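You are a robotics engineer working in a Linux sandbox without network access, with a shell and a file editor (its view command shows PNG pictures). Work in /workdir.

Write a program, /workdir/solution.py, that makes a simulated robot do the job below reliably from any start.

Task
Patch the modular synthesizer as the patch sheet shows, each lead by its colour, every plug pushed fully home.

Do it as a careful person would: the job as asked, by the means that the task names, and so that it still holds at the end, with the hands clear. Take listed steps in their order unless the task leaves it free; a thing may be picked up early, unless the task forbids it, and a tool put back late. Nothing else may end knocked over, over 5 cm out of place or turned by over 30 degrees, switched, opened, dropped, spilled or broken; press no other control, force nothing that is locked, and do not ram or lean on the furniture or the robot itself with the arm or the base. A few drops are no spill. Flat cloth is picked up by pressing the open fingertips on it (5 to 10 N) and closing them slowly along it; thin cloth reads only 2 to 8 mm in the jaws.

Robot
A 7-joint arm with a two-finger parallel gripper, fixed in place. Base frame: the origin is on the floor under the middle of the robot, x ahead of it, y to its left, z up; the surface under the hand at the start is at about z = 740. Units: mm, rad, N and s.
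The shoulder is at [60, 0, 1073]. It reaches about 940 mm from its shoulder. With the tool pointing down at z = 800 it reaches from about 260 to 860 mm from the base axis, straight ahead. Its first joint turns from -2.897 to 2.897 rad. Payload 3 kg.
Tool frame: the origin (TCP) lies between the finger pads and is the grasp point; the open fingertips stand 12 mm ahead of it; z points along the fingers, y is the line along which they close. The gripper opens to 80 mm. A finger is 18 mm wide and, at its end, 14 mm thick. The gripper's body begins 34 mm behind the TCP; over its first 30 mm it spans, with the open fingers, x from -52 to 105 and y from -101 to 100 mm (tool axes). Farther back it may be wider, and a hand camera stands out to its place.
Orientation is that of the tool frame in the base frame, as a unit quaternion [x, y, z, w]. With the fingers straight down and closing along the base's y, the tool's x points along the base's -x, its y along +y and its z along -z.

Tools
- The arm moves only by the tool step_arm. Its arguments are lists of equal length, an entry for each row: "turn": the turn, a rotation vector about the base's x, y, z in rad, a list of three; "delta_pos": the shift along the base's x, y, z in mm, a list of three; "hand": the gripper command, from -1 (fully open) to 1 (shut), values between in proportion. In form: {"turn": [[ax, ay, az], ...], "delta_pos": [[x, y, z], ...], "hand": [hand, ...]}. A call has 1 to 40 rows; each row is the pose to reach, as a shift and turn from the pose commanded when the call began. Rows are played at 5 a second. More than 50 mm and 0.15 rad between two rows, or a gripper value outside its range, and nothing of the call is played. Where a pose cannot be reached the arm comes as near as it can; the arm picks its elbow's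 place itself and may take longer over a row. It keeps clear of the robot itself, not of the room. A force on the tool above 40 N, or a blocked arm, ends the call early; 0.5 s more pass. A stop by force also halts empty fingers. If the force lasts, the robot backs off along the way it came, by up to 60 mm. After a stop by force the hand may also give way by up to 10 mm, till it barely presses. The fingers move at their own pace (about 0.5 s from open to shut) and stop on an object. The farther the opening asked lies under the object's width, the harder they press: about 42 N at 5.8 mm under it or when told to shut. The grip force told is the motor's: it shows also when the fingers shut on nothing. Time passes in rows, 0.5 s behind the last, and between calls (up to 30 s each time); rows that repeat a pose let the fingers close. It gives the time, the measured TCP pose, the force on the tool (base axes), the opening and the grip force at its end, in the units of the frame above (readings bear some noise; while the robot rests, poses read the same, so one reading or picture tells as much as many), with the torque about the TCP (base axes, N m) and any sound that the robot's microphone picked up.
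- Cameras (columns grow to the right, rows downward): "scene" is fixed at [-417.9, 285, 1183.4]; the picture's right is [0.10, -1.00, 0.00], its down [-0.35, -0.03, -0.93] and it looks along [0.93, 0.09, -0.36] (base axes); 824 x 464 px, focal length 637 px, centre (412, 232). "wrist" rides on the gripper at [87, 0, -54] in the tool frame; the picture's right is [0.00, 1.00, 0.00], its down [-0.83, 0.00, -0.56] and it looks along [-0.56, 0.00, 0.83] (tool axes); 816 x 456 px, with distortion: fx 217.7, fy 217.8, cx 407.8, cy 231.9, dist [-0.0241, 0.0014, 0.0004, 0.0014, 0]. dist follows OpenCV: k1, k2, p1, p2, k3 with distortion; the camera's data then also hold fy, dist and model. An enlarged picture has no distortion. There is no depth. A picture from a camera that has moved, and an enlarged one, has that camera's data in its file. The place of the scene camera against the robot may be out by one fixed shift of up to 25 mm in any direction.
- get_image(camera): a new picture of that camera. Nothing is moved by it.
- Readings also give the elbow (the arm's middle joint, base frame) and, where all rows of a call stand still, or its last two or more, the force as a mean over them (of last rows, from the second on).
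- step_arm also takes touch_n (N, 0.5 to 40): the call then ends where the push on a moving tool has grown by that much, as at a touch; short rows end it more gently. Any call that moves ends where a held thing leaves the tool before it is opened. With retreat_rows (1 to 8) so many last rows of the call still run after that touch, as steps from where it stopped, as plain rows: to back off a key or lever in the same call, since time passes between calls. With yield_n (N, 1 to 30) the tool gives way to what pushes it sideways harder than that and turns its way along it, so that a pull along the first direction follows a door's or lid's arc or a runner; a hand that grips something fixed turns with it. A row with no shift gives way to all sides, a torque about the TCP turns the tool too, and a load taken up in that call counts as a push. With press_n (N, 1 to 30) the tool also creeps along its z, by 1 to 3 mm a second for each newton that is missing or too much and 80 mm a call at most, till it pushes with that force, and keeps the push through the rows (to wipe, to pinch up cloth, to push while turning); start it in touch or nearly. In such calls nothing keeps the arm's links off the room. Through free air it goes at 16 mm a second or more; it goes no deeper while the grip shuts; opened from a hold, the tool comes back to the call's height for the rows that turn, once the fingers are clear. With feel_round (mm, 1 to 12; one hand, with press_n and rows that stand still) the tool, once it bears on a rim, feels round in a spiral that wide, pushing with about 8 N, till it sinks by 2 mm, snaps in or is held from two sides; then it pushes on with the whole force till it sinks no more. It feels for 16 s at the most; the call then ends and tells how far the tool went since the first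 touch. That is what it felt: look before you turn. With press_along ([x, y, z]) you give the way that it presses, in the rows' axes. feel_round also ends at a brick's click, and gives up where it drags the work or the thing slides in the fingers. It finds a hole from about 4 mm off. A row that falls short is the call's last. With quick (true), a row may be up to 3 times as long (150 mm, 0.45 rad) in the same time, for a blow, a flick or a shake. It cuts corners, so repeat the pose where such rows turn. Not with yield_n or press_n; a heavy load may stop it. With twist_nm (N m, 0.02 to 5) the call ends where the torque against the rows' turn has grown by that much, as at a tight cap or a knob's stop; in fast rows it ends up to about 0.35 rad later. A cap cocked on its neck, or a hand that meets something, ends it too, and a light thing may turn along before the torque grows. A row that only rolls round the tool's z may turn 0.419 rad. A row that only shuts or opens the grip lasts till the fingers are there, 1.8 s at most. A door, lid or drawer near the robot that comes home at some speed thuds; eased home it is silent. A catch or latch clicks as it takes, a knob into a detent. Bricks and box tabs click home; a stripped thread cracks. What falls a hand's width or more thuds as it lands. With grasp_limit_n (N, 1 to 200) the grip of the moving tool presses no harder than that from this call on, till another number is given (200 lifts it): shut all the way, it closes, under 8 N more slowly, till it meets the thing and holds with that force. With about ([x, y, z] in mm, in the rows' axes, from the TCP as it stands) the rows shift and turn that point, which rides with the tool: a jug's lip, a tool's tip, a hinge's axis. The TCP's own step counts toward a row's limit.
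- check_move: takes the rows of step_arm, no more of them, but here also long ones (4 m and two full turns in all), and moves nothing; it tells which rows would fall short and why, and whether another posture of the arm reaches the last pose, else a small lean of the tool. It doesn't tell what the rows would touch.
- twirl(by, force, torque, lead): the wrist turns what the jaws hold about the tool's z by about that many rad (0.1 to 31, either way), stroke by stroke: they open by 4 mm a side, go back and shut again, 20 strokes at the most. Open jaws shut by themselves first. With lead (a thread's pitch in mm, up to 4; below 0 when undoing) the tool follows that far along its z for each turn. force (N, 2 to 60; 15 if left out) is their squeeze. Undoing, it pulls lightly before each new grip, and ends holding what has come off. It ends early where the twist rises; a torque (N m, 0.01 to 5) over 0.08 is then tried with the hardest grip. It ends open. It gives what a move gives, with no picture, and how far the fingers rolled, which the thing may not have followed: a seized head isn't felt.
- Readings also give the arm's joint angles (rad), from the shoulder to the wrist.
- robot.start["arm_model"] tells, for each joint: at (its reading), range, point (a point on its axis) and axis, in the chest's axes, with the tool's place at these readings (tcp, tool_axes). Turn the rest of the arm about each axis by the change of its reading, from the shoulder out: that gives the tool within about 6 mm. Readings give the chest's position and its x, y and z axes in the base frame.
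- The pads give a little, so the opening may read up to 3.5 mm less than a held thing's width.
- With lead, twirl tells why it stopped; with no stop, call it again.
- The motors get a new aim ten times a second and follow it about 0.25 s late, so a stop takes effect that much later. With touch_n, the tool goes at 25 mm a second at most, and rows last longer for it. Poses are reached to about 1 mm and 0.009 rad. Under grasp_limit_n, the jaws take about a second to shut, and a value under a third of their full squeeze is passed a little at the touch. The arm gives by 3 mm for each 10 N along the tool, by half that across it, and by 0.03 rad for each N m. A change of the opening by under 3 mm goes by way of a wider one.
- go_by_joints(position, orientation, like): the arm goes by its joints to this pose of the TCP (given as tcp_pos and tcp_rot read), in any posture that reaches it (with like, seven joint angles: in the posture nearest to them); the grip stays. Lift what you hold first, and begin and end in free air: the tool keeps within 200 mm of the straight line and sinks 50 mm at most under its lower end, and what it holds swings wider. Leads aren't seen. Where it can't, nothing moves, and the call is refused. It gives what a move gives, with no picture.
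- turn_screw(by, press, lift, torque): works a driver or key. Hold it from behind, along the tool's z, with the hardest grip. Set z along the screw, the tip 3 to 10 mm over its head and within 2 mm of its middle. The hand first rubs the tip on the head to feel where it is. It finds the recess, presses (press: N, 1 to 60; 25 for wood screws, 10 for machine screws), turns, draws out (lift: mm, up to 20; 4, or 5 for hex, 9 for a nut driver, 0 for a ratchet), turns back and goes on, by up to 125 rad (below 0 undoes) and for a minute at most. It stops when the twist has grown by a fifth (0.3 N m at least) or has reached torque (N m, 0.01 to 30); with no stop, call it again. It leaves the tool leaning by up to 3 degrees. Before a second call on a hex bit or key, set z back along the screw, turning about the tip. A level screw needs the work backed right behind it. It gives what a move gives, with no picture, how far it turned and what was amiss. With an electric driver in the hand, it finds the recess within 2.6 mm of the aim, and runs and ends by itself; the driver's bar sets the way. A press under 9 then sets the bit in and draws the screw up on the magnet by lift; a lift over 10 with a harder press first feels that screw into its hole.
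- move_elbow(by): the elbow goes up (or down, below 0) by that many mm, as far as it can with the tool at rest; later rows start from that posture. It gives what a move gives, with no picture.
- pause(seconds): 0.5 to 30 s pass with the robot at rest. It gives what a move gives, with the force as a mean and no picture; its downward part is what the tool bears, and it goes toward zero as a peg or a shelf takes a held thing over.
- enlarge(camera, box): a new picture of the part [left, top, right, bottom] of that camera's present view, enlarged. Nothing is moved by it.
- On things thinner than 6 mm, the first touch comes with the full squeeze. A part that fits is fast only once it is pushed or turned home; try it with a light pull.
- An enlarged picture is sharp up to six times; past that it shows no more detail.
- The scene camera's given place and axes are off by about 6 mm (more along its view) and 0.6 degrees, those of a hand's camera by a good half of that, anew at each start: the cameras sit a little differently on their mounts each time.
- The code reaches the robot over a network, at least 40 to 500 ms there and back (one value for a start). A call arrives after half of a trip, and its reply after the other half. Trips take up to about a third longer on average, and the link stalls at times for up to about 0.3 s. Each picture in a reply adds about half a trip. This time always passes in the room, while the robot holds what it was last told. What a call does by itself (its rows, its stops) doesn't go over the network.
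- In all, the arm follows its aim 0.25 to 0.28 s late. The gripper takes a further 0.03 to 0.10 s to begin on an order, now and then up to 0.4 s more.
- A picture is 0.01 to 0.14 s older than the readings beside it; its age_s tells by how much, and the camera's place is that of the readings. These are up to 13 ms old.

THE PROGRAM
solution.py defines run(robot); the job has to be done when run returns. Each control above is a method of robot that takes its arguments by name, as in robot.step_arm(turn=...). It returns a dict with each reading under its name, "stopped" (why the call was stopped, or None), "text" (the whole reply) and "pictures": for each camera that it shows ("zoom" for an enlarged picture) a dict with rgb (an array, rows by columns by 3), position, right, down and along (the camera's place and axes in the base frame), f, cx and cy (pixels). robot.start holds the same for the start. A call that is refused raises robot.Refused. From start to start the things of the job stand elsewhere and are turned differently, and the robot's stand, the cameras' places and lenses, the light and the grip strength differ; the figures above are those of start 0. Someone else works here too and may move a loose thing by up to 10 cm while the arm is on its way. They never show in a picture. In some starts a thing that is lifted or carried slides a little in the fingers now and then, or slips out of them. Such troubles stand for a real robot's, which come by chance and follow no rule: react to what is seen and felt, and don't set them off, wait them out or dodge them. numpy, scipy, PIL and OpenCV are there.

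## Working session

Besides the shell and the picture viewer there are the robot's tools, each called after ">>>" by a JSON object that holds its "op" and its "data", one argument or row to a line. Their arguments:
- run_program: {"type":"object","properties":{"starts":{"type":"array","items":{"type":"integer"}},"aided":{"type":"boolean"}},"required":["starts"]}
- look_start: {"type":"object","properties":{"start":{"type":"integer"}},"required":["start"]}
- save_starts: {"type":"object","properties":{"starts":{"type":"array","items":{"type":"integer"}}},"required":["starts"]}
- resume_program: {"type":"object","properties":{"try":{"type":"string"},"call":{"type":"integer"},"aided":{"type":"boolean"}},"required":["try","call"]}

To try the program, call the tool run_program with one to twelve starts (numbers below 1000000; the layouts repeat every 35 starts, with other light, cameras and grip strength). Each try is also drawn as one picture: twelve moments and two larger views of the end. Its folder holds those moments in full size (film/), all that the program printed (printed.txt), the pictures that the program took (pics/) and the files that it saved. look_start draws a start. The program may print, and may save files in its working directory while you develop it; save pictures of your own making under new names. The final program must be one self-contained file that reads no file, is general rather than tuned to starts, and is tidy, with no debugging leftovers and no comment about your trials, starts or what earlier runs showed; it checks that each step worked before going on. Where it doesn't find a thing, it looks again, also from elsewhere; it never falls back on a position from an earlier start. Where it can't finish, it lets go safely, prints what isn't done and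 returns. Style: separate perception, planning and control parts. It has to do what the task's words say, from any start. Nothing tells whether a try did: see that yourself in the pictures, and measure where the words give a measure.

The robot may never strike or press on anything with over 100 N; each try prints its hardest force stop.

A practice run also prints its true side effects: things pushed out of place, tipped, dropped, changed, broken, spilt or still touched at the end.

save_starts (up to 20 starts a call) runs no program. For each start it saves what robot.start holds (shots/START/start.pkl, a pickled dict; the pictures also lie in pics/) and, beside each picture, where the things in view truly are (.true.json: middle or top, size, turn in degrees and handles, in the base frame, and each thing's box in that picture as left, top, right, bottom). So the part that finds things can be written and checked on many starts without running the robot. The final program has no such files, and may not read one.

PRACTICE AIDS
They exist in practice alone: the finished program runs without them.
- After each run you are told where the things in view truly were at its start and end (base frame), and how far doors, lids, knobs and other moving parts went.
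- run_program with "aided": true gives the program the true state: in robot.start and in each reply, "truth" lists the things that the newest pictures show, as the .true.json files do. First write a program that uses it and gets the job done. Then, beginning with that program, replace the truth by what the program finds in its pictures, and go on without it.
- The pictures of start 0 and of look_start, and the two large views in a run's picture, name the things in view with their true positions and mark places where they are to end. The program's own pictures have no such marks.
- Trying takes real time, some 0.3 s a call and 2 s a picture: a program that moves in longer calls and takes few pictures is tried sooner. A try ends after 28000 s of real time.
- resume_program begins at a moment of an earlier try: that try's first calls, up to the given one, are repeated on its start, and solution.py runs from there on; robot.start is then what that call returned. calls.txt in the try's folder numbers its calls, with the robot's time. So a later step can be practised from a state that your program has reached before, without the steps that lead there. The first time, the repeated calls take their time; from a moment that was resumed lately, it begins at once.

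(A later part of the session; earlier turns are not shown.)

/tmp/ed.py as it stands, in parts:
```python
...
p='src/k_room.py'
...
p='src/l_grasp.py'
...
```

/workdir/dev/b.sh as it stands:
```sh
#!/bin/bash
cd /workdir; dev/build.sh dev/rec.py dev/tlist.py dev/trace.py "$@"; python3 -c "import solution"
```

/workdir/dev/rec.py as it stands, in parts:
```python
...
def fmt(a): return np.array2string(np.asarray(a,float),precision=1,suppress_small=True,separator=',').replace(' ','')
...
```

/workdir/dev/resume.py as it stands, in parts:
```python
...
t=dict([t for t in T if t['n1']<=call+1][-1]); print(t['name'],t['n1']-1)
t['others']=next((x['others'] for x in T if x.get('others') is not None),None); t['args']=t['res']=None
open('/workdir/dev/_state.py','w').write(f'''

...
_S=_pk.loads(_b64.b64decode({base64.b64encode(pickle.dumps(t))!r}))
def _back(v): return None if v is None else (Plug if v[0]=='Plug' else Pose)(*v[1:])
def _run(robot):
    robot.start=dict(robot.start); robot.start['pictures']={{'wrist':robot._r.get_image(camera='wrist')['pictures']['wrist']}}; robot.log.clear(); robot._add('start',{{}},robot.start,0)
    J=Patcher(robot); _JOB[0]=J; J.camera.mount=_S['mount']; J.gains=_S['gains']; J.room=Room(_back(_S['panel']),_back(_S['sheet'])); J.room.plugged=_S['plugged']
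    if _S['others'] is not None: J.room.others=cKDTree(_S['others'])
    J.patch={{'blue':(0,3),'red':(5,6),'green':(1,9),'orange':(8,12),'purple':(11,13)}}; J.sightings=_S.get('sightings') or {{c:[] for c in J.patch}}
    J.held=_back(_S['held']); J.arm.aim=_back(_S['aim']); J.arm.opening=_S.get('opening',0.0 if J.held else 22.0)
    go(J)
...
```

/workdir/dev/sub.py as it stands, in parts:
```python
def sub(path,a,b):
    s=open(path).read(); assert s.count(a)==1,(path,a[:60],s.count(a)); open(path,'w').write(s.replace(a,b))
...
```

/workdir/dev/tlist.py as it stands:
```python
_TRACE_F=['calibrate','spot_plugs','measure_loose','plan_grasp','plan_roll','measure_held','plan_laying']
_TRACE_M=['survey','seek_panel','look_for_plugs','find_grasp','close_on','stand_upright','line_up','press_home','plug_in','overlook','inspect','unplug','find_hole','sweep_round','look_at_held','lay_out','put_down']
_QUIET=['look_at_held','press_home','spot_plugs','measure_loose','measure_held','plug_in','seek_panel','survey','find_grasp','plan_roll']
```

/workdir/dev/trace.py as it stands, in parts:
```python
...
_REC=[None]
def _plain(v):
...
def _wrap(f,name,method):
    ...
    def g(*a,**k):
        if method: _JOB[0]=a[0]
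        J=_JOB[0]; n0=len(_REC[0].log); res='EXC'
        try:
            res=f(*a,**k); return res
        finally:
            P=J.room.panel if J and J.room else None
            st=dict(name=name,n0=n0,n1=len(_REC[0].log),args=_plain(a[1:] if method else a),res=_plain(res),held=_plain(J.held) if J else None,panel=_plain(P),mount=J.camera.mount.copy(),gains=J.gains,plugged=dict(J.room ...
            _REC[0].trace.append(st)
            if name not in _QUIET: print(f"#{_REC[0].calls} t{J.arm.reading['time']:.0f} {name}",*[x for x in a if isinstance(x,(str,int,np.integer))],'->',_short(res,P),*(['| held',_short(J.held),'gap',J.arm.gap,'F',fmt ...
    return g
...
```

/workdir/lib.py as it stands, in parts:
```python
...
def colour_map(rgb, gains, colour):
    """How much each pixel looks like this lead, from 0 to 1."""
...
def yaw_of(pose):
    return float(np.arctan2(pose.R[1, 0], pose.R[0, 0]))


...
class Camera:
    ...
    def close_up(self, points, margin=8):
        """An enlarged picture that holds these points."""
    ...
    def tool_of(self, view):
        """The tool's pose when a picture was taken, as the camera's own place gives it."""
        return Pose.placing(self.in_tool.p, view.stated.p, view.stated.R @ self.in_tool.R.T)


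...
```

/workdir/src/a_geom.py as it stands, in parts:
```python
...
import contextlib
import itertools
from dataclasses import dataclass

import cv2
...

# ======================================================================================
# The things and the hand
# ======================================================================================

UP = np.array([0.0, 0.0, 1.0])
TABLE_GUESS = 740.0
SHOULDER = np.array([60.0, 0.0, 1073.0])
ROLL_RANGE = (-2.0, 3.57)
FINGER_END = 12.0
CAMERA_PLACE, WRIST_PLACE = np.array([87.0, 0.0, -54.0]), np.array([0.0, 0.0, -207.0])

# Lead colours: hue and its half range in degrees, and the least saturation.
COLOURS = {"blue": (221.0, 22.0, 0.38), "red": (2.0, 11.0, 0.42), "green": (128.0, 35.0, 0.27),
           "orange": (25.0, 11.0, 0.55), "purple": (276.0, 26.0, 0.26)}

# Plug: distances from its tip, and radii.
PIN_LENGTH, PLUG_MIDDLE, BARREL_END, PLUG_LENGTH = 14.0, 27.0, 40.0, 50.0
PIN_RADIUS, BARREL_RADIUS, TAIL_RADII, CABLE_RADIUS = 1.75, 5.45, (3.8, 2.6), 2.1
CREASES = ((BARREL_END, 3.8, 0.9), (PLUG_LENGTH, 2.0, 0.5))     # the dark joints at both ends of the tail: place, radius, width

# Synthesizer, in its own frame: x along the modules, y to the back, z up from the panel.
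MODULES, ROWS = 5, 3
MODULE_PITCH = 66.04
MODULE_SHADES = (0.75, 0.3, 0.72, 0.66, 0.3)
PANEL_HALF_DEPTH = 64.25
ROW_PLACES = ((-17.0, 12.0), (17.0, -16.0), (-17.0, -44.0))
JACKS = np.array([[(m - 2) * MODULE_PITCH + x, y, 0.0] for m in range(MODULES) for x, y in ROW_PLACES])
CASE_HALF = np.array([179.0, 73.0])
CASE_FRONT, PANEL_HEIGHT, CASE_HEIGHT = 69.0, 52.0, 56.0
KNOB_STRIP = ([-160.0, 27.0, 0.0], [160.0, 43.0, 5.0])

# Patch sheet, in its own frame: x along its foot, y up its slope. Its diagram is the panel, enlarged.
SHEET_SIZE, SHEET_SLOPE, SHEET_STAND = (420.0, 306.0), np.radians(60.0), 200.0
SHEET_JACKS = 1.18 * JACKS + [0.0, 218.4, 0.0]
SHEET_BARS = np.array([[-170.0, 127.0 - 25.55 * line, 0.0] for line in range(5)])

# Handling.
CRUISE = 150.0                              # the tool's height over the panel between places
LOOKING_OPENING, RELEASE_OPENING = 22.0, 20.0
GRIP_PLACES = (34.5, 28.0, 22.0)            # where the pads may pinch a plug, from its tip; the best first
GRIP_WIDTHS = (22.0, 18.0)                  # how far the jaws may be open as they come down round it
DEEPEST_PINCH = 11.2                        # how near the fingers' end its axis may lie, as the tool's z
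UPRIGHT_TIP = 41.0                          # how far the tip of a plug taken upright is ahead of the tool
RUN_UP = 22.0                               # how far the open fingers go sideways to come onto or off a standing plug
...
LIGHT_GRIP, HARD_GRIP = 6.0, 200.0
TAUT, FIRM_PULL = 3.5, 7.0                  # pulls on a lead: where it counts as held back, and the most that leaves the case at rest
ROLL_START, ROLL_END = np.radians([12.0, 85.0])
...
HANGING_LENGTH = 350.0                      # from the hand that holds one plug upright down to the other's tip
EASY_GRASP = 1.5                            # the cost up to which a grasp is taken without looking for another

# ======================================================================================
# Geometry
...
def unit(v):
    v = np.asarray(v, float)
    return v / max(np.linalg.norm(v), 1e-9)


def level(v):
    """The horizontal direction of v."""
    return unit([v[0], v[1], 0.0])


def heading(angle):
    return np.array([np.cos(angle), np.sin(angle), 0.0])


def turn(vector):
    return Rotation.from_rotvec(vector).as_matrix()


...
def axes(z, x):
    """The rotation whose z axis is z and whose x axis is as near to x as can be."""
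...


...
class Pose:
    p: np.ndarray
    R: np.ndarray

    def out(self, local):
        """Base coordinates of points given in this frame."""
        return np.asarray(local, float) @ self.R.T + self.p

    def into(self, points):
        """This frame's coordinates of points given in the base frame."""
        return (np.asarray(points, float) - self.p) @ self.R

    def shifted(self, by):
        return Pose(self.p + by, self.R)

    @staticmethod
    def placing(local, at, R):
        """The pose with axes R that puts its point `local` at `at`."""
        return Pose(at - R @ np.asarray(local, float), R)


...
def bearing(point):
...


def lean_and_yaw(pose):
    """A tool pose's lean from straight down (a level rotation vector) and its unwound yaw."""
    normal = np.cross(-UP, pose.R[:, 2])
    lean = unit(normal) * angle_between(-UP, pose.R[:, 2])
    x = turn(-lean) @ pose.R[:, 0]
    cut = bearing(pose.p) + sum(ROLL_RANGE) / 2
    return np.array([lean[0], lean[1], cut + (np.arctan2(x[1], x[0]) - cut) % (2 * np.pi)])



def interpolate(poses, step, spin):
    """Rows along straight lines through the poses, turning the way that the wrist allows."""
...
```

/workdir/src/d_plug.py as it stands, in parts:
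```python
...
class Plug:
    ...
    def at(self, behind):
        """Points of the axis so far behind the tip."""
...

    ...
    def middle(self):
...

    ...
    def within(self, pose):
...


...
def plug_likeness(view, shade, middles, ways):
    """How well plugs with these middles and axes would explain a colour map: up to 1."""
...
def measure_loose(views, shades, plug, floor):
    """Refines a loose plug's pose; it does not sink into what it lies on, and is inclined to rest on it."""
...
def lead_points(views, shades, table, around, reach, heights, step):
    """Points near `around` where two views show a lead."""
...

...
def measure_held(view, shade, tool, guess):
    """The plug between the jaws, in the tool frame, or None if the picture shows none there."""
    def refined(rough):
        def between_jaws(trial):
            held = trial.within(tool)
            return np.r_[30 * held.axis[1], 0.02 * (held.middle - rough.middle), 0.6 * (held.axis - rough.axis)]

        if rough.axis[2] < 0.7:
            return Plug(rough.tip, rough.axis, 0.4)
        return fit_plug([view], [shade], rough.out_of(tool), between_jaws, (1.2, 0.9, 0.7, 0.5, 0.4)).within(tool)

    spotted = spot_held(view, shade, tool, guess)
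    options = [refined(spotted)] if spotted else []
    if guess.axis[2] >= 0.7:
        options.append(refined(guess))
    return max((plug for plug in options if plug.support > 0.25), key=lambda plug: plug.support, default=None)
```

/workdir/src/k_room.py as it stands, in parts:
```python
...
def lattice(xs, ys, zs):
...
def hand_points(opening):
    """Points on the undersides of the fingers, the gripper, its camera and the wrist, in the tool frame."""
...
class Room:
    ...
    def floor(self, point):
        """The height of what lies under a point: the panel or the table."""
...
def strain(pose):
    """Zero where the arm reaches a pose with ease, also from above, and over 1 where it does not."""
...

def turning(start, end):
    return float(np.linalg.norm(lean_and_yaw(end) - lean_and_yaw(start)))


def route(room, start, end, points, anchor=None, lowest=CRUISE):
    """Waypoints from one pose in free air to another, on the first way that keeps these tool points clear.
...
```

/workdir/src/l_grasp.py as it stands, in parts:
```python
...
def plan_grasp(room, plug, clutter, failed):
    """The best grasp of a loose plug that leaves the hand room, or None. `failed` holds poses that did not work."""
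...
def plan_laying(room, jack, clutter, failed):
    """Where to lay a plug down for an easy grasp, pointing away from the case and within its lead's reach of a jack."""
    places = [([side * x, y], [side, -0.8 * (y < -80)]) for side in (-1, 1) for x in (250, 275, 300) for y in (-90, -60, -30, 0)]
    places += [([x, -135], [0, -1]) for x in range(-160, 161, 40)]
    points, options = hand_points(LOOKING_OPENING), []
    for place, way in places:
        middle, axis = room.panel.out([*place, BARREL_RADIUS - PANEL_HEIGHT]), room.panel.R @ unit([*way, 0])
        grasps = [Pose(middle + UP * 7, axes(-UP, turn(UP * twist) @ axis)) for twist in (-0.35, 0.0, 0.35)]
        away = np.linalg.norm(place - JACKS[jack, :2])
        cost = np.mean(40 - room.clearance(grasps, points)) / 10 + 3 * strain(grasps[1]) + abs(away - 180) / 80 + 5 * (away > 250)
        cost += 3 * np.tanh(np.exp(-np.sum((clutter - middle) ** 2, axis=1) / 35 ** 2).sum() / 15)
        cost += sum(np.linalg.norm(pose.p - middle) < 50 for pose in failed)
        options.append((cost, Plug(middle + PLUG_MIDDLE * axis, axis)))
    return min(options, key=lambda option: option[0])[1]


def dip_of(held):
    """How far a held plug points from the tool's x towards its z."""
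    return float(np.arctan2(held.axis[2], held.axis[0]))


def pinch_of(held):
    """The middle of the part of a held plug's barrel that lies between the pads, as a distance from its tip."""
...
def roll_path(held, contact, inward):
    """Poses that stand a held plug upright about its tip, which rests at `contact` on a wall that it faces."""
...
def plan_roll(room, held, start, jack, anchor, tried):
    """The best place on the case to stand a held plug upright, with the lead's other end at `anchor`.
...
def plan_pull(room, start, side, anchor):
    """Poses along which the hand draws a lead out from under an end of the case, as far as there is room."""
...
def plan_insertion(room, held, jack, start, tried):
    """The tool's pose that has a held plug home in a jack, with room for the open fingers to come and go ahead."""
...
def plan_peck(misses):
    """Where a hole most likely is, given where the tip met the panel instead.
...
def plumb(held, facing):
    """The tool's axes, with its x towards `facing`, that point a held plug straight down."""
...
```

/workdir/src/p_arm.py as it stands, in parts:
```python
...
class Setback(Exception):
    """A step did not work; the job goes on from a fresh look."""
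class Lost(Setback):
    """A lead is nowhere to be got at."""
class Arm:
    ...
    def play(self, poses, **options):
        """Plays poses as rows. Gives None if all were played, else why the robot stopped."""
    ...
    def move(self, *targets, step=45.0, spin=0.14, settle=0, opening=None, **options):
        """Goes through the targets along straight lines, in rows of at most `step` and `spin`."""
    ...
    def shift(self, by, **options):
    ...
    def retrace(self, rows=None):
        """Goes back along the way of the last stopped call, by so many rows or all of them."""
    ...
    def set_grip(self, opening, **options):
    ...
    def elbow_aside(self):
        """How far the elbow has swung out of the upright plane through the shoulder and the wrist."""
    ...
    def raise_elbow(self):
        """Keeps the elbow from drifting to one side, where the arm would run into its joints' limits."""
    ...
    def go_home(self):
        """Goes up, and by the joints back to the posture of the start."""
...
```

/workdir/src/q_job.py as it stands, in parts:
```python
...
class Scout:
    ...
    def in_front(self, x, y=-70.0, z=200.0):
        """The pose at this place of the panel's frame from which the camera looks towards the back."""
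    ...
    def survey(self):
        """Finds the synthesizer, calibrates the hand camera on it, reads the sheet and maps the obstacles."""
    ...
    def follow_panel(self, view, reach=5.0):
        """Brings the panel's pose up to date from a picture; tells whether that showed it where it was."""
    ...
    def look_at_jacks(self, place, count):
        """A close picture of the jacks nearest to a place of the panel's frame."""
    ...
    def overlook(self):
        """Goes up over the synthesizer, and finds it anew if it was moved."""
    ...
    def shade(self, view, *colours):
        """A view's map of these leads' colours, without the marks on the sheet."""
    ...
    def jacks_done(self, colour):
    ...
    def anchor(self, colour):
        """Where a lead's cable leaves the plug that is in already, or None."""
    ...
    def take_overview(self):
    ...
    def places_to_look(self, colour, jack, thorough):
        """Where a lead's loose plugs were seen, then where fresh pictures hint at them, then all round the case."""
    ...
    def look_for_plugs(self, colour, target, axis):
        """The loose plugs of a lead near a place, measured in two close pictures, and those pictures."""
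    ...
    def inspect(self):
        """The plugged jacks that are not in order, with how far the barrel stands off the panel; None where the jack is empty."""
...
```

```bash
cd /workdir; cat > /tmp/e2.py <<'EOF'
import sys; sys.path.insert(0,'/workdir/dev')
from sub import *
A='src/p_arm.py'; Q='src/q_job.py'; L='src/l_grasp.py'; K='src/k_room.py'; G='src/a_geom.py'; D='src/d_plug.py'
s=open(Q).read()
i=s.index('\n# ======================================================================================\n# Control: the job')
open('src/q_scout.py','w').write(s[:i].rstrip('\n')+'\n')
import os; os.remove(Q)
open('src/r_job.py','w').write('''

# ======================================================================================
# Control: the job
# ======================================================================================


class Patcher(Scout):
    """Handles the leads."""

    def __init__(self, robot):
        super().__init__(robot)
        self.lead = None                    # the colour of the lead at hand
        self.held = None                    # the plug between the jaws, in the tool frame
        self.failed = []                    # poses of grasps that did not work
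        self.laid_out = Counter()           # colour: how often that lead was laid out afresh

    # ---- carrying --------------------------------------------------------------------

    def travel(self, target, opening=None):
        """Goes to a pose. Where the lead of a held plug holds it back, it goes higher, and then draws the lead clear."""
        def snag_on_way(lowest):
            return self.carry(*route(self.room, self.arm.aim, target, hand_points(12.0), self.anchor(self.lead), lowest))

        if self.held is None:
            super().travel(target, opening)
            return
        self.arm.raise_elbow()
        if snag_on_way(CRUISE) is not None and (snag := snag_on_way(CRUISE + 70)) is not None:
            self.pull_clear(snag)
            if snag_on_way(CRUISE) is not None:
                raise Setback("the lead is caught")

    def carry(self, *targets, pull=TAUT):
        """Takes the held plug through these poses. If its lead holds it back, it goes back a little and gives about where from."""
        arm = self.arm
        stopped = arm.move(*targets, step=35.0, settle=1, touch_n=pull)
        if arm.gap < 2.0:
            raise Setback("the plug has slipped from the jaws")
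        if not stopped:
            return None
        snag = arm.pose.p + 200 * unit(arm.force)
        arm.retrace(2)
        return snag

    def pull_clear(self, snag):
        """Draws the held lead out from under that end of the case where it is caught."""
        here = self.arm.aim
        poses = plan_pull(self.room, here, np.sign(self.room.panel.into(snag)[0]), self.anchor(self.lead))
        if poses:
            height = max(here.p[2], poses[0].p[2])
            self.carry(here.at_height(height), poses[0].at_height(height), poses[0], poses[-1], poses[-1].shifted(UP * 80), pull=FIRM_PULL)

    # ---- picking up ------------------------------------------------------------------

    def find_grasp(self, jack, thorough):
        """The best grasp of a loose plug of the lead, that plug and its pictures; None if there is none."""
        loose, seen, options = 2 - len(self.jacks_done(self.lead)), [], []

        def known(point, within):
            return any(np.linalg.norm(plug.middle - point) < within for plug in seen)

        for target, axis in self.places_to_look(self.lead, jack, thorough):
            if known(target, 50.0):
                continue
            plugs, views = self.look_for_plugs(self.lead, target, axis)
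            for plug in [plug for plug in plugs if not known(plug.middle, 8.0)][:loose]:
                seen.append(plug)
                grasp = plan_grasp(self.room, plug, self.clutter(plug, views), self.failed)
                options.extend([(grasp, plug, views)] if grasp else [])
            if len(seen) >= loose or any(grasp.cost < EASY_GRASP for grasp, _, _ in options):
                break
        self.sightings[self.lead] = [(plug.middle, plug.axis) for plug in seen]
        return min(options, key=lambda option: option[0].cost, default=None)

    def pick_up(self, grasp, plug, views):
        """Checks a loose plug once more from just above it, and picks it up."""
        clutter, failed = self.clutter(plug, views), list(self.failed)
        for _ in range(2):
            self.failed = failed + [grasp.pose]
            self.travel(grasp.pose.shifted(UP * 30), grasp.opening)
            view = self.camera.close_up(plug.at(np.array([-10.0, 60.0])), 25)
            shades = [self.shade(each, self.lead) for each in views + [view]]
            plug = measure_loose(views + [view], shades, plug, self.room.floor(plug.middle))
            if plug_likeness(view, shades[-1], plug.middle[None], plug.axis[None])[0] < 0.4:
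                raise Setback("the plug is not as it was seen")
            grasp = plan_grasp(self.room, plug, clutter, failed) or grasp
            if turning(self.arm.aim, grasp.pose) < 0.2:
                break
        self.failed = failed + [grasp.pose]
        self.close_on(grasp, self.lower_round(grasp))
        self.failed, self.sightings[self.lead] = failed, []

    def lower_round(self, grasp):
        """Lowers the open fingers round a plug, pressing down any cable that arches there. Gives the plug in the tool frame."""
        arm = self.arm
        near, lowest = grasp.pose.shifted(UP * 6), grasp.pose.shifted(-UP * 3 * grasp.grounded)
        arm.go(grasp.pose.shifted(UP * 30), grasp.pose.shifted(UP * 18), step=15.0, opening=grasp.opening)
        for _ in range(3):
            rows = interpolate([arm.aim, near.at_height(min(near.p[2], arm.aim.p[2]))], 3.0, 0.1)
            touched = arm.play(rows + interpolate([rows[-1], lowest, lowest], 1.5, 0.1), touch_n=2.5)
            held = Plug(grasp.held.tip - (arm.pose.p[2] - grasp.pose.p[2]) * grasp.pose.R[2], grasp.held.axis)
            if not touched or held.at(pinch_of(grasp.held))[2] <= DEEPEST_PINCH + 1.0:
                return held
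        arm.shift(UP * 30, step=15.0)
        raise Setback("something is under the hand")

    def close_on(self, held):
        """Shuts the fingers on a plug, lightly at first, and lifts it."""
        arm = self.arm
        arm.set_grip(0.0, grasp_limit_n=LIGHT_GRIP)
        self.held = held
        if self.holds_plug():
            arm.shift(UP * 25, step=10.0, grasp_limit_n=HARD_GRIP)
        if not self.holds_plug():
            self.let_go()
            raise Setback("the jaws did not get hold of the plug")

    def holds_plug(self):
        return self.held is not None and 8.0 < self.arm.gap < 12.0

    def look_at_held(self, among_leads=False):
        """Measures the plug between the jaws. Among leads, a picture that shows much less of it than the last is passed over."""
        if not self.holds_plug():
            raise Setback("the plug has slipped from the jaws")
        around = self.held.at(np.array([-6.0, 58.0]))[:, None] + lattice((-9, 9), (-12, 12), (0,))
        view = self.camera.close_up(self.arm.pose.out(around))
        held = measure_held(view, colour_map(view.rgb, self.gains, self.lead), self.camera.tool_of(view), self.held)
        if held and (not among_leads or held.support > 0.8 * self.held.support):
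            self.held = held
        elif not among_leads:
            raise Setback("no plug of this lead shows between the jaws")

    # ---- standing a plug upright -----------------------------------------------------

    def upright(self):
        return abs(dip_of(self.held) - np.pi / 2) < 0.3

    def stand_upright(self, jack, tried):
        """Rolls the held plug about its tip against the case till it points along the fingers."""
        arm, room = self.arm, self.room
        contact, inward = plan_roll(room, self.held, arm.aim, jack, self.anchor(self.lead), tried)
        tried.append(contact)

        def above():
            return Pose(room.panel.out(contact - 35 * inward + UP * 120), axes(-UP, room.panel.R @ inward))

        self.travel(above())
        if not self.follow_panel(self.look_at_jacks(contact, 4)):
            self.overlook()
            self.travel(above())
        self.look_at_held()
        if self.upright():
            return
        way = room.panel.R @ inward
        path = roll_path(self.held, room.panel.out(contact), way)
        arm.go(path[0].shifted(UP * 40 - 10 * way), step=25.0)
        arm.set_grip(0.0, grasp_limit_n=LIGHT_GRIP)
        lead_in = interpolate([arm.aim, path[0].shifted(UP * 5 - 8 * way), path[0]], 5.0, 0.1)
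        stopped = arm.play(lead_in + path[1:] + path[-1:], touch_n=12.0)
        if stopped:
            arm.shift(UP * 25 - 10 * way, grasp_limit_n=HARD_GRIP)
            raise Setback("the plug did not roll")
        self.held = Plug(room.panel.out(contact - 1.5 * inward - 2 * UP), way * np.cos(ROLL_END) - UP * np.sin(ROLL_END)).within(path[-1])
        arm.shift(-8 * way, grasp_limit_n=HARD_GRIP, settle=1)

    # ---- plugging in -----------------------------------------------------------------

    def depth_in(self):
        """How far the held plug's tip is under the panel's face."""
        return self.room.panel.p[2] - self.arm.pose.out(self.held.tip)[2]

    def line_up(self, jack):
        """Looks at the held plug and its jack, and gives the pose that has the tip at the jack's mouth."""
        view = self.look_at_jacks(JACKS[jack], 4)
        if not self.follow_panel(view):
            was = self.room.panel.into(self.arm.aim.p), self.room.panel.R.T @ self.arm.aim.R
            self.overlook()
            self.travel(Pose(self.room.panel.out(was[0]), self.room.panel.R @ was[1]))
            view = self.look_at_jacks(JACKS[jack], 4)
            self.follow_panel(view)
        self.look_at_held(among_leads=True)
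        if not self.upright():
            raise Setback("the plug is not upright in the jaws")
        tool = self.camera.tool_of(view)
        mouth = self.room.panel.out(JACKS[jack]) + self.arm.pose.p - tool.p
        return Pose.placing(self.held.tip, mouth, plumb(self.held, level(tool.R[:, 0])))

    def plug_in(self, jack, tried):
        """Brings the upright plug over its jack, finds the hole, pushes the plug home and lets go."""
        arm = self.arm
        home = plan_insertion(self.room, self.held, jack, arm.aim, tried)
        tried.append(home)
        self.travel(home.at_height(self.room.panel.p[2] + CRUISE))
        self.look_at_held()
        if not self.upright():
            raise Setback("the plug is not upright in the jaws")
        above = self.room.panel.out(JACKS[jack] + UP * 14)
        arm.go(Pose.placing(self.held.tip, above, plumb(self.held, level(home.R[:, 0]))), step=25.0, settle=1)
        for attempt in range(3):
            mouth = self.line_up(jack)
            if attempt:
                self.sweep_round(mouth, 7.0 + 4 * attempt)
            if self.find_hole(mouth) and self.press_home():
                self.room.plugged[jack] = self.lead
                self.leave_plug()
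                return
            arm.shift(UP * (self.depth_in() + 14), step=5.0, settle=1)
        raise Setback("the plug does not go into its jack")

    def sweep_round(self, mouth, radius):
        """Leads the held plug's tip round a jack, just over the panel, to push off any cable that lies across it."""
        arm = self.arm
        ring = [radius * heading(angle) for angle in yaw_of(mouth) + np.linspace(0, 2.5 * np.pi, 16)]
        arm.go(mouth.shifted(ring[0] + UP * 6), step=10.0)
        arm.move(mouth.shifted(ring[0] - UP * 3), step=1.5, touch_n=2.5)
        low = UP * (arm.pose.p[2] + 1.5 - mouth.p[2])
        arm.move(*(mouth.shifted(offset + low) for offset in ring[:1] + ring), step=10.0, touch_n=6.0)

    def find_hole(self, mouth):
        """Tries the held plug at and about a jack's supposed mouth; tells whether its pin went in."""
        arm, misses = self.arm, []
        frame = Pose(mouth.out(self.held.tip), axes(UP, mouth.R[:, 0]))
        arm.heard.discard("snap")
        for _ in range(5):
            aim = mouth.shifted(frame.R @ plan_peck(misses))
            arm.go(arm.aim.at_height(max(arm.aim.p[2], aim.p[2] + 4)), aim.shifted(UP * 4), step=10.0, settle=2)
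            drift = (arm.pose.out(self.held.tip) - aim.out(self.held.tip)) * [1, 1, 0]
            aim = aim.shifted(-0.6 * drift * (1.0 < np.linalg.norm(drift) < 4.0))
            arm.move(aim.shifted(UP * 2), aim.shifted(-UP * 13), step=3.0, touch_n=12.0)
            if self.depth_in() > 4.5:
                return True
            misses.append(frame.into(arm.pose.out(self.held.tip)))
        return False

    def press_home(self):
        """Pushes the held plug on and tells whether it snapped home. Where it sticks, a lighter grip lets it straighten."""
        arm = self.arm
        for force in (20.0, 28.0):
            lowest = arm.aim.shifted(-UP * (PIN_LENGTH + 13 - self.depth_in()))
            resisted = arm.move(lowest, step=2.0, touch_n=force - np.clip(arm.force[2], 0, 10))
            if "snap" in arm.heard:
                arm.go(Pose(arm.pose.p - UP * 2.5, arm.aim.R))
                return True
            if not resisted:
                raise Setback("the plug gave way in the jaws")
            if force == 20.0:
                arm.set_grip(0.0, grasp_limit_n=LIGHT_GRIP)
                arm.set_grip(0.0, grasp_limit_n=HARD_GRIP)
        return False

    def release(self):
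        self.arm.set_grip(RELEASE_OPENING)
        self.held = None

    def let_go(self):
        self.release()
        self.arm.shift(UP * 60, step=15.0)

    def leave_plug(self):
        """Opens the fingers round a standing plug and takes them off it sideways, so that its cable does not catch on them."""
        arm, here = self.arm, self.arm.aim
        self.release()
        for aside in np.outer((1, -1), level(here.R[:, 0])):
            if not arm.move(here.shifted(aside * RUN_UP + UP * 10), here.shifted(aside * 30 + UP * 70), step=15.0, touch_n=3.0):
                return
            arm.retrace()
        arm.shift(UP * 70, step=15.0)

    def unplug(self, jack, gap=0.0):
        """Takes hold of the plug that stands in a jack, its barrel so far off the panel, and pulls it out."""
        arm, room, held, tried = self.arm, self.room, Plug(UP * UPRIGHT_TIP, UP), []
        for _ in range(3):
            tried.append(plan_insertion(room, held, jack, arm.aim, tried))
            run_up = tried[-1].R[:, 0] * RUN_UP
            self.travel(tried[-1].shifted(UP * (gap + 55) + run_up), RELEASE_OPENING)
            view = self.look_at_jacks(JACKS[jack], 4)
            self.follow_panel(view)
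            place = room.panel.out(JACKS[jack] + UP * (gap + UPRIGHT_TIP - PIN_LENGTH)) + arm.pose.p - self.camera.tool_of(view).p
            pose = Pose(place, tried[-1].R)
            if arm.move(pose.shifted(UP * 4 + run_up), pose, step=5.0, touch_n=6.0, settle=1):
                arm.retrace()
                continue
            arm.set_grip(0.0, grasp_limit_n=HARD_GRIP)
            if arm.gap < 6.0:
                del room.plugged[jack]
                self.leave_plug()
                raise Setback("its plug has come out of the jack")
            self.held = held
            if self.holds_plug() and not arm.move(pose.shifted(UP * 25), step=4.0, touch_n=25.0) and self.holds_plug():
                del room.plugged[jack]
                arm.heard.discard("pop")
                return
            self.leave_plug()
        raise Setback("its plug cannot be pulled from the jack")

    # ---- laying a lead out afresh ----------------------------------------------------

    def free_place(self, jack):
        """A place for a plug of the lead within its reach of a jack, clear of the other leads."""
        shades = [self.shade(view, *(COLOURS.keys() - {self.lead})) for view in self.overview]
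        clutter = lead_points(self.overview, shades, self.room.table, self.room.panel.p, 380.0, (3.0,), 3.0)
        return plan_laying(self.room, jack, clutter, self.failed)

    def lay_out(self, jack):
        """Pulls the lead's plug out of a jack, lifts the whole lead and lays its other plug where it is easy to get at."""
        self.laid_out[self.lead] += 1
        self.take_overview()
        place = self.free_place(jack)
        self.unplug(jack)
        rising, sinking = laying_path(self.room.panel.out(JACKS[jack]), place)
        for _ in range(2):
            snag = self.carry(self.arm.aim.at_height(max(self.arm.aim.p[2], rising[0].p[2])), *rising, pull=FIRM_PULL)
            if snag is None:
                self.arm.shift(np.zeros(3), settle=4)
                self.arm.go(*sinking, step=12.0)
                self.sightings[self.lead] = [(place.middle, place.axis)]
                return
            self.pull_clear(snag)

    def put_down(self):
        """Lays the held plug on a free part of the table."""
        arm, room = self.arm, self.room
        nearest = np.argmin(np.linalg.norm(room.panel.out(JACKS) - arm.aim.p, axis=1))
        place = self.free_place((self.jacks_done(self.lead) or [nearest])[0])
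        pose = Pose.placing(self.held.middle, place.middle, axes(-UP, place.axis) @ turn([0, 0.6 * self.upright(), 0]))
        with contextlib.suppress(Setback):
            self.travel(pose.shifted(UP * 50))
        arm.move(arm.aim.at_height(pose.p[2]), step=5.0, touch_n=3.0)
        self.sightings[self.lead] = [(arm.aim.out(self.held.middle), place.axis)]
        self.let_go()

    # ---- the whole job ---------------------------------------------------------------

    def connect(self):
        """Puts a plug of the lead into its jack, the jack nearer to an end of the case first."""
        done = self.jacks_done(self.lead)
        jack = max((jack for jack in self.patch[self.lead] if jack not in done), key=lambda jack: abs(JACKS[jack, 0]))
        found = self.find_grasp(jack, thorough=not done)
        if done and (found is None or found[0].cost > HARD_GRASP + 2 * self.laid_out[self.lead]):
            jack = done[0]
            self.lay_out(jack)
        elif found:
            self.pick_up(*found)
        else:
            raise Lost("no plug is to be got at")
        self.install(jack)

    def install(self, jack):
        """Gets the held plug into a jack."""
        rolls, insertions = [], []
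        for last in (False, False, False, True):
            try:
                if not self.upright():
                    self.stand_upright(jack, rolls)
                self.plug_in(jack, insertions)
                return
            except Setback:
                if last or not self.holds_plug():
                    raise

    def recover(self, setback):
        """Reports a setback, empties the hand and looks for the synthesizer again."""
        print(f"The {self.lead} lead: {setback}.")
        if self.held and self.arm.gap > 2.0:
            with contextlib.suppress(Setback):
                self.put_down()
        with contextlib.suppress(Setback):
            self.release()
            self.arm.raise_elbow()
            if self.arm.elbow_aside() > 120.0:
                self.arm.go_home()
            self.overlook()

    def patch_lead(self, colour):
        """Works at a lead till both its plugs are in. If a plug is heard to come out, it sees to that first."""
        for _ in range(8):
            try:
                if "pop" in self.arm.heard:
                    self.mend(self.inspect())
                if len(self.jacks_done(colour)) == 2:
                    return
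                self.lead = colour
                self.connect()
            except Setback as setback:
                self.recover(setback)
                if isinstance(setback, Lost):
                    return

    def mend(self, faults):
        """Strikes off the plugs that have come out, and sets anew those that stand proud."""
        for jack in [jack for jack, gap in faults.items() if gap is None]:
            del self.room.plugged[jack]
        for jack in faults.keys() & self.room.plugged.keys():
            self.lead = self.room.plugged[jack]
            self.unplug(jack, faults[jack])
            self.install(jack)

    def work(self):
        """Does the job, and gives the colours of the leads that are not known to be in order."""
        self.survey()
        undone = list(self.patch)
        for last in (False, False, False, True):
            for colour in self.patch:
                self.patch_lead(colour)
            try:
                faults = self.inspect()
                undone = [colour for colour, jacks in self.patch.items() if len(self.jacks_done(colour)) < 2 or faults.keys() & jacks]
                if last or not undone:
                    break
                self.mend(faults)
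            except Setback as setback:
                self.recover(setback)
        return undone

    def withdraw(self):
        """Takes the open hand up and clear of the work."""
        with contextlib.suppress(Setback):
            if self.room:
                self.travel(self.in_front(0.0, -110.0, 270.0), RELEASE_OPENING)


def run(robot):
    patcher = Patcher(robot)
    try:
        undone = patcher.work()
        print(f"Not done: these leads are not fully plugged in: {', '.join(undone)}." if undone else "The patch is done.")
    except Setback as setback:
        print(f"Not done: {setback}.")
    patcher.withdraw()
''')
R='src/r_job.py'
sub(R,'self.close_on(grasp, self.lower_round(grasp))','self.close_on(self.lower_round(grasp))')
sub(G,'import itertools\n','import itertools\nfrom collections import Counter\n')
sub(G,'''EASY_GRASP = 1.5                            # the cost up to which a grasp is taken without looking for another
''','''EASY_GRASP = 1.5                            # the cost up to which a grasp is taken without looking for another
HARD_GRASP = 3.0                            # the cost above which a lead is laid out afresh instead
''')
sub(G,'''    @staticmethod
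    def placing''','''    def at_height(self, z):
        return Pose(np.r_[self.p[:2], z], self.R)

    @staticmethod
    def placing''')
sub(G,'''2 * np.pi)])



def interpolate''','''2 * np.pi)])


def interpolate''')
sub(K,'''def turning(start, end):''','''def within_reach(pose):
    """A pose with the tool leaning away from the shoulder as far as it takes to reach it."""
    sideways = np.cross(heading(bearing(pose.p)), UP)
    leaning = [Pose(pose.p, turn(sideways * lean) @ pose.R) for lean in np.arange(0.0, 0.8, 0.15)]
    return min(leaning, key=lambda each: max(strain(each), 0.5))


def turning(start, end):''')
sub(L,'''def dip_of(held):''','''def laying_path(mouth, place):
    """The poses that lift a lead by the plug from the jack at `mouth`, and those that then lay its other plug at `place`."""
    over = Pose(mouth + UP * CRUISE, axes(-UP, -place.axis))
    hanging = Pose(place.tip + UP * HANGING_LENGTH, over.R)
    rising = [over, over.at_height(hanging.p[2] + 90), hanging.shifted(UP * 60)]
    sinking = [hanging, hanging.shifted(-50 * place.axis - UP * 50), over]
    return [[within_reach(pose) for pose in poses] for poses in (rising, sinking)]


def dip_of(held):''')
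sub(L,'''        options.append((cost, Plug(middle + PLUG_MIDDLE * axis, axis)))''','''        plug = Plug(middle + PLUG_MIDDLE * axis, axis)
        options.append((cost + 5 * (max(map(strain, laying_path(room.panel.out(JACKS[jack]), plug)[0])) > 1), plug))''')
sub(D,'return Plug(rough.tip, rough.axis, 0.4)','return Plug(rough.tip, rough.axis, 0.47)')
sub(D,'if plug.support > 0.25), key','if plug.support > 0.4), key')

sub('dev/tlist.py',"'close_on',","'lower_round','close_on','carry','pull_clear','leave_plug',")
sub('dev/tlist.py',"_QUIET=[","_QUIET=['lower_round',")
sub('dev/trace.py',"sightings=_cp.deepcopy(J.sightings))","sightings=_cp.deepcopy(J.sightings),lead=J.lead,failed=_plain(J.failed),brink=getattr(J.room,'brink',None) if name=='survey' else None)")
sub('dev/trace.py',"if name not in _QUIET: print(f\"#{_REC[0].calls} t{J.arm.reading['time']:.0f} {name}\",","if name not in _QUIET and not (name=='carry' and res is None) and not (name=='leave_plug' and len(_REC[0].log)-n0==2): print(f\"#{_REC[0].calls} t{J.arm.reading['time']:.0f} {name}\",*([J.lead] if name in ('line_up','close_on','unplug') else []),")
sub('dev/resume.py',"    J.held=_back","    J.lead=_S.get('lead'); J.failed=[_back(x) for x in _S.get('failed',[])]\n    if _S.get('brink') is not None: J.room.brink=_S['brink']\n    J.held=_back")
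sub('dev/resume.py',"t['args']=t['res']=None","t['brink']=next((x['brink'] for x in T if x.get('brink') is not None),None); t['args']=t['res']=None")
sub('dev/rec.py','+1700','+2400')
EOF
python3 /tmp/e2.py; ls src; dev/b.sh; python3 --version; cat > dev/x1.py <<'EOF'
def go(J):
    A=J.arm; J.lead='red'
    print(J.room.plugged, J.held)
    print(J.press_home()); J.leave_plug(); print(A.heard, fmt(A.force)); 
    A.robot.get_image(camera='wrist')
    J.overlook(); print(A.heard)
EOF
python3 dev/resume.py 016_start33 212 dev/x1.py; grep -v '^ *$' runs/016_start33/printed.txt | cut -c1-150 | sed -n '/^#19[0-9]/,/^#23[0-9]/p'
```

```text
a_geom.py
b_view.py
c_panel.py
c_sheet.py
d_plug.py
e_room.py
k_room.py
l_grasp.py
p_arm.py
p_eye.py
q_scout.py
r_job.py
Python 3.13.15
find_hole 212
#195 t316 plan_laying 1 -> P[-296.1,-106.9,-46.5][-0.78,-0.62,0.0]
#200 t327 unplug 1 -> None | held P[0.,0.,41.][0,0,1.0] gap 9.4 F [0.,0.7,-0.8]
#205 t352 lay_out green 1 -> None | held P[0.,0.,41.][0,0,1.0] gap 9.8 F [-0.5,-1.4,0.4]
#210 t356 line_up green 1 -> [-113.8,-15.4,42.2] | held P[-0.9,-0.9,41.9][0.04,0,1.0]s0.61 gap 9.8 F [0.7,-0.2,0.1]
#212 t360 find_hole -> True | held P[-0.9,-0.9,41.9][0.04,0,1.0]s0.61 gap 9.8 F [-1.8,0.2,7.6]
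#220 t373 look_for_plugs green -> [[] []]
#232 t387 plan_laying 1 -> P[-296.1,-106.9,-46.5][-0.78,-0.62,0.0]
```

```bash
cd /workdir; sed -i "s/J.lead='red'/J.lead='green'/" dev/x1.py; python3 dev/resume.py 016_start33 212 dev/x1.py
```

```text
find_hole 212
```

>>> {"op": "resume_program", "data": {
  "try": "016_start33",
  "call": 212,
  "aided": true
}}

```text
start 33: the program ran to its end; ended at 377 s after 12 calls; force stops 0; side effects: none; picture: runs/021_start33/film.png
truly, at the start (base frame, mm): blue patch lead middle [364.0, 487.0, 742.0]; blue patch plug middle [266.0, 430.0, 745.0], turned -48.0 degrees; blue patch plug middle [296.0, 396.0, 745.0], turned -48.0 degrees; red patch lead middle [521.0, 472.0, 742.0]; red patch plug middle [408.0, 459.0, 745.0], turned -72.0 degrees; red patch plug middle [423.0, 416.0, 745.0], turned -72.0 degrees; green patch lead middle [471.0, 180.0, 742.0]; green patch plug middle [327.0, 311.0, 745.0], turned -136.0 degrees; green patch plug middle [614.0, 49.0, 745.0], turned -136.0 degrees; orange patch lead middle [871.0, 193.0, 761.0]; orange patch plug middle [824.0, 135.0, 745.0], turned -25.0 degrees; orange patch plug middle [865.0, 111.0, 745.0], turned -29.0 degrees; purple patch lead middle [809.0, 130.0, 744.0]; purple patch plug middle [733.0, 47.0, 745.0], turned -31.0 degrees; purple patch plug middle [772.0, 23.0, 745.0], turned -31.0 degrees; address label middle [320.0, 600.0, 815.0], turned -45.0 degrees
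truly, at the end (base frame, mm): blue patch lead middle [470.0, 361.0, 804.0]; blue patch plug middle [543.0, 328.0, 804.0], turned 4.0 degrees; blue patch plug middle [485.0, 360.0, 803.0], turned 68.0 degrees; red patch lead middle [566.0, 323.0, 853.0]; red patch plug middle [515.0, 279.0, 803.0], turned 34.0 degrees; red patch plug middle [600.0, 296.0, 803.0], turned 141.0 degrees; green patch lead middle [417.0, 244.0, 754.0]; green patch plug middle [501.0, 319.0, 804.0], turned -98.0 degrees; green patch plug middle [375.0, 201.0, 581.0], turned 179.0 degrees; orange patch lead middle [871.0, 193.0, 761.0]; orange patch plug middle [824.0, 135.0, 745.0], turned -25.0 degrees; orange patch plug middle [865.0, 111.0, 745.0], turned -29.0 degrees; purple patch lead middle [809.0, 130.0, 744.0]; purple patch plug middle [733.0, 47.0, 745.0], turned -31.0 degrees; purple patch plug middle [772.0, 23.0, 745.0], turned -31.0 degrees; modular synthesizer middle [609.0, 277.0, 768.0], turned -29.0 degrees
                                                                                                                                                                                                                                                                                                                                                                                                                                                                                                                                                                                                                                                                                                                                                                                                                                                                                                                                                                                                                                                                                                                                                                                                                                                                                                                                                                                                                                 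                                                                                                                                                                                                                                                                                                                                                                                                                                                                                                                                                                                                                                                                                                                                                                                                                                                                                                                                                                                                                                                                                                                                                 
RESULT 4 t 376.9
```

```bash
cd /workdir; grep -v '^ *$' runs/021_start33/printed.txt | cut -c1-170; cat dev/calls.py; python3 dev/calls.py 021_start33 0-12
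```

```text
{0: 'blue', 3: 'blue', 5: 'red', 6: 'red'} Plug(tip=array([-0.92530282, -0.86506089, 41.94314211]), axis=array([ 3.78434868e-02, -8.80650552e-04,  9.99283291e-01]), suppo
True
#8 t373 leave_plug -> None
{'snap'} [0.8,0.3,-0.2]
#11 t377 overlook -> None
{'snap'}
real time 28 s, calls 12
RESULT 4 t 376.9
import sys,pickle; sys.path.insert(0,'/workdir/dev'); sys.path.insert(0,'/workdir')
import numpy as np
from scipy.spatial.transform import Rotation as Ro
run=sys.argv[1]
import glob; L=[x for p in sorted(glob.glob(f'/workdir/runs/{run}/log*.pkl')) for x in pickle.load(open(p,'rb'))]; T=pickle.load(open(f'/workdir/runs/{run}/trace.pkl','rb'))
P=[t['panel'] for t in T if t['panel']][0]; p0,R0=P[1],P[2]
def f(a,n=1): return '('+','.join(('%.'+str(n)+'f')%x for x in a)+')'
skip=('time','tcp_pos','tcp_rot','contact_force','moment','finger_gap','finger_force','joint angles','elbow','chest position','chest axes',"joints allow a turn about the tool's z of",'mean force')
short={'grasp_limit_n':'lim','touch_n':'touch'}
for rng in sys.argv[2:]:
  a,b=map(int,rng.split('-'))
  for i in range(a,min(b+1,len(L))):
    n,k,o,dt=L[i]
    if 'tcp_pos' not in o: print(i,n); continue
    Rw=Ro.from_quat(o['tcp_rot']).as_matrix(); R=R0.T@Rw
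    opts=' '.join(f"{short.get(x,x)}={np.round(v,1)}" for x,v in k.items() if x not in('turn','delta_pos','hand','camera','box'))
    extra=[l[:34].replace('the force on the','') for l in o['text'].split('\n') if l.split(':')[0] not in skip]
    s=f"{i} t{o['time']:.0f}"
    if n=='step_arm': s+=f" r{len(k['hand'])} d{f(np.array(k['delta_pos'][-1])@R0,0)} h{k['hand'][-1]:.2f}"
    else: s+=' '+n
    s+=f" {opts} -> {f((np.array(o['tcp_pos'])-p0)@R0)} y{np.degrees(np.arctan2(R[1,0],R[0,0])):.0f} z{f(np.degrees(R[:2,2]),0)} F{f(np.array(o['contact_force'])@R0,0)} g{o['finger_gap']}/{o['finger_force']:.0f} {' '.join(extra)}"
    s+=' '+' '.join(f"|{t['name'][0]}{f((np.array(t['centre'])-o['tcp_pos'])@Rw)}t{t['tilt']} z{t['centre'][2]:.0f}" for t in o.get('truth',[]) if 'plug' in t['name'] and np.linalg.norm(np.array(t['centre'])-o['tcp_pos'])<32)
    print(s)
  print()
0 t360 start  -> (-114.6,-15.3,32.5) y-0 z(-2,0) F(-1,-1,8) g9.8/44  |g(-1.1,-0.0,16.4)t1 z808
1 t362 r9 d(0,0,-18) h1.00 touch=12.2 -> (-114.5,-15.2,27.5) y-0 z(-2,0) F(-0,-0,1) g9.8/44 heard: snap stopped in row 7:  |g(-1.2,0.1,16.4)t0 z803
2 t363 r1 d(-1,1,-3) h1.00  -> (-114.5,-15.2,27.4) y-0 z(-2,0) F(2,-1,7) g9.8/44  |g(-1.3,0.2,16.3)t0 z803
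3 t364 r1 d(0,0,0) h0.50  -> (-114.6,-15.1,27.5) y-0 z(-2,0) F(-0,-0,0) g19.7/0  |g(-1.2,0.2,16.4)t0 z803
4 t366 r7 d(30,-0,70) h0.50 touch=3.0 -> (-104.5,-14.9,29.5) y-0 z(-2,0) F(-2,-0,-1) g19.7/0 stopped in row 2:  |g(-11.1,0.4,18.8)t0 z803
5 t367 r1 d(-10,0,-5) h0.50  -> (-113.6,-14.2,24.5) y-0 z(-2,0) F(0,-0,0) g19.7/0  |g(-2.3,1.1,13.4)t0 z803
6 t370 r7 d(-30,0,70) h0.50 touch=3.0 -> (-139.1,-14.4,61.1) y-0 z(-2,0) F(-0,-0,-0) g19.7/0 stopped in row 5:  
7 t371 r5 d(25,-0,-36) h0.50  -> (-113.9,-14.8,25.5) y-0 z(-2,0) F(0,0,0) g19.7/0  |g(-1.9,0.5,14.4)t1 z803
8 t373 r5 d(0,0,70) h0.50  -> (-114.0,-14.6,95.3) y-0 z(-2,0) F(1,1,-0) g19.7/0  
9 get_image
10 t377 r16 d(25,-55,105) h0.50  -> (-89.0,-69.8,200.6) y-90 z(-0,0) F(-1,-0,0) g19.7/0  
11 enlarge
```

```bash
cd /workdir; ls runs/021_start33/film runs/021_start33/pics; grep -n "pop" runs/016_start*/calls.txt | head -5; head -c 1200 runs/021_start33/calls.txt | tail -c 500
```

```text
runs/021_start33/film:
00_358s.png
01_358s.png
02_358s.png
03_358s.png
04_358s.png
05_358s.png
06_377s.png
07_377s.png
08_377s.png
09_377s.png
10_377s.png
11_377s.png

runs/021_start33/pics:
250_wrist.json
250_wrist.png
259_wrist.json
259_wrist.png
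261_zoom.json
261_zoom.png

39 59.5 s step_arm
40 59.6 s enlarge
41 61.5 s step_arm
42 61.6 s enlarge
43 61.7 s enlarge
44 63.4 s step_arm
45 65.2 s step_arm
46 67.2 s step_arm
47 68.0 s step_arm
48 70.0 s step_arm
49 71.8 s step_arm
50 75.6 s step_arm
51 75.7 s get_image
52 77.9 s step_arm
53 78.0 s get_image
54 80.3 s step_arm
55 80.4 s get_image
56 84.5 s step_arm
57 84.6 s enlarge
58 86.5 s step_arm
59 86.6 s enlarge
60 90.4 s step_arm
61 90.5 s enlarge
62 91.9 s step_arm
63 94.5 s step_arm
64 96.0 s step_arm
65 97.2 
```

View /workdir/runs/021_start33/film.png

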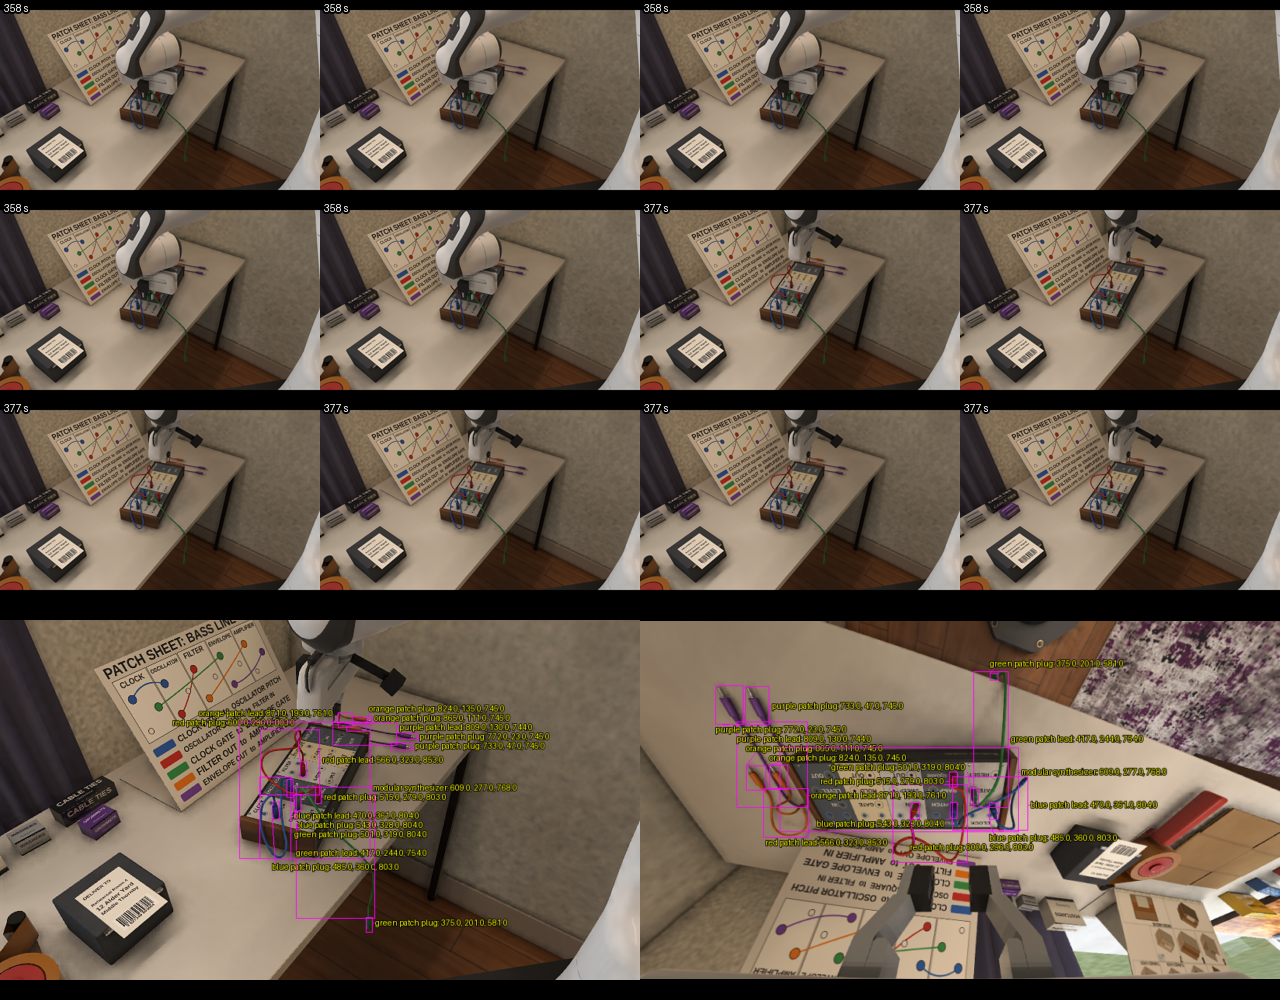

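```bash
cd /workdir; sed -i 's/step=15.0, touch_n=3.0):/step=15.0, touch_n=5.0):/' src/r_job.py; grep -n "touch_n=5.0" src/r_job.py; python3 dev/resume.py 016_start33 212 dev/x1.py
```

```text
265:            if not arm.move(here.shifted(aside * RUN_UP + UP * 10), here.shifted(aside * 30 + UP * 70), step=15.0, touch_n=5.0):
find_hole 212
```

>>> {"op": "resume_program", "data": {
  "try": "016_start33",
  "call": 212,
  "aided": true
}}

```text
start 33: the program ran to its end; ended at 376 s after 10 calls; force stops 0; side effects: none; picture: runs/022_start33/film.png
truly, at the start (base frame, mm): blue patch lead middle [364.0, 487.0, 742.0]; blue patch plug middle [266.0, 430.0, 745.0], turned -48.0 degrees; blue patch plug middle [296.0, 396.0, 745.0], turned -48.0 degrees; red patch lead middle [521.0, 472.0, 742.0]; red patch plug middle [408.0, 459.0, 745.0], turned -72.0 degrees; red patch plug middle [423.0, 416.0, 745.0], turned -72.0 degrees; green patch lead middle [471.0, 180.0, 742.0]; green patch plug middle [327.0, 311.0, 745.0], turned -136.0 degrees; green patch plug middle [614.0, 49.0, 745.0], turned -136.0 degrees; orange patch lead middle [871.0, 193.0, 761.0]; orange patch plug middle [824.0, 135.0, 745.0], turned -25.0 degrees; orange patch plug middle [865.0, 111.0, 745.0], turned -29.0 degrees; purple patch lead middle [809.0, 130.0, 744.0]; purple patch plug middle [733.0, 47.0, 745.0], turned -31.0 degrees; purple patch plug middle [772.0, 23.0, 745.0], turned -31.0 degrees; address label middle [320.0, 600.0, 815.0], turned -45.0 degrees
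truly, at the end (base frame, mm): blue patch lead middle [471.0, 360.0, 804.0]; blue patch plug middle [543.0, 328.0, 804.0], turned 0.0 degrees; blue patch plug middle [485.0, 360.0, 803.0], turned 68.0 degrees; red patch lead middle [566.0, 323.0, 853.0]; red patch plug middle [515.0, 279.0, 803.0], turned 31.0 degrees; red patch plug middle [600.0, 296.0, 803.0], turned 141.0 degrees; green patch lead middle [422.0, 241.0, 758.0]; green patch plug middle [501.0, 319.0, 803.0], turned -98.0 degrees; green patch plug middle [403.0, 200.0, 585.0], turned -166.0 degrees; orange patch lead middle [871.0, 193.0, 761.0]; orange patch plug middle [824.0, 135.0, 745.0], turned -25.0 degrees; orange patch plug middle [865.0, 111.0, 745.0], turned -29.0 degrees; purple patch lead middle [809.0, 130.0, 744.0]; purple patch plug middle [733.0, 47.0, 745.0], turned -31.0 degrees; purple patch plug middle [772.0, 23.0, 745.0], turned -31.0 degrees; modular synthesizer middle [609.0, 277.0, 768.0], turned -29.0 degrees
                                                                                                                                                                                                                                                                                                                                                                                                                                                                                                                                                                                                                                                                                                                                                                                                                                                                                                                                                                                                                                                                                                                                                                                                                                                                                                                                                                                                                                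                                                                                                                                                                                                                                                                                                                                                                                                                                                                                                                                                                                                                                                                                                                                                                                                                                                                                                                                                                                                                                                                                                                                                  
RESULT 4 t 375.4
```

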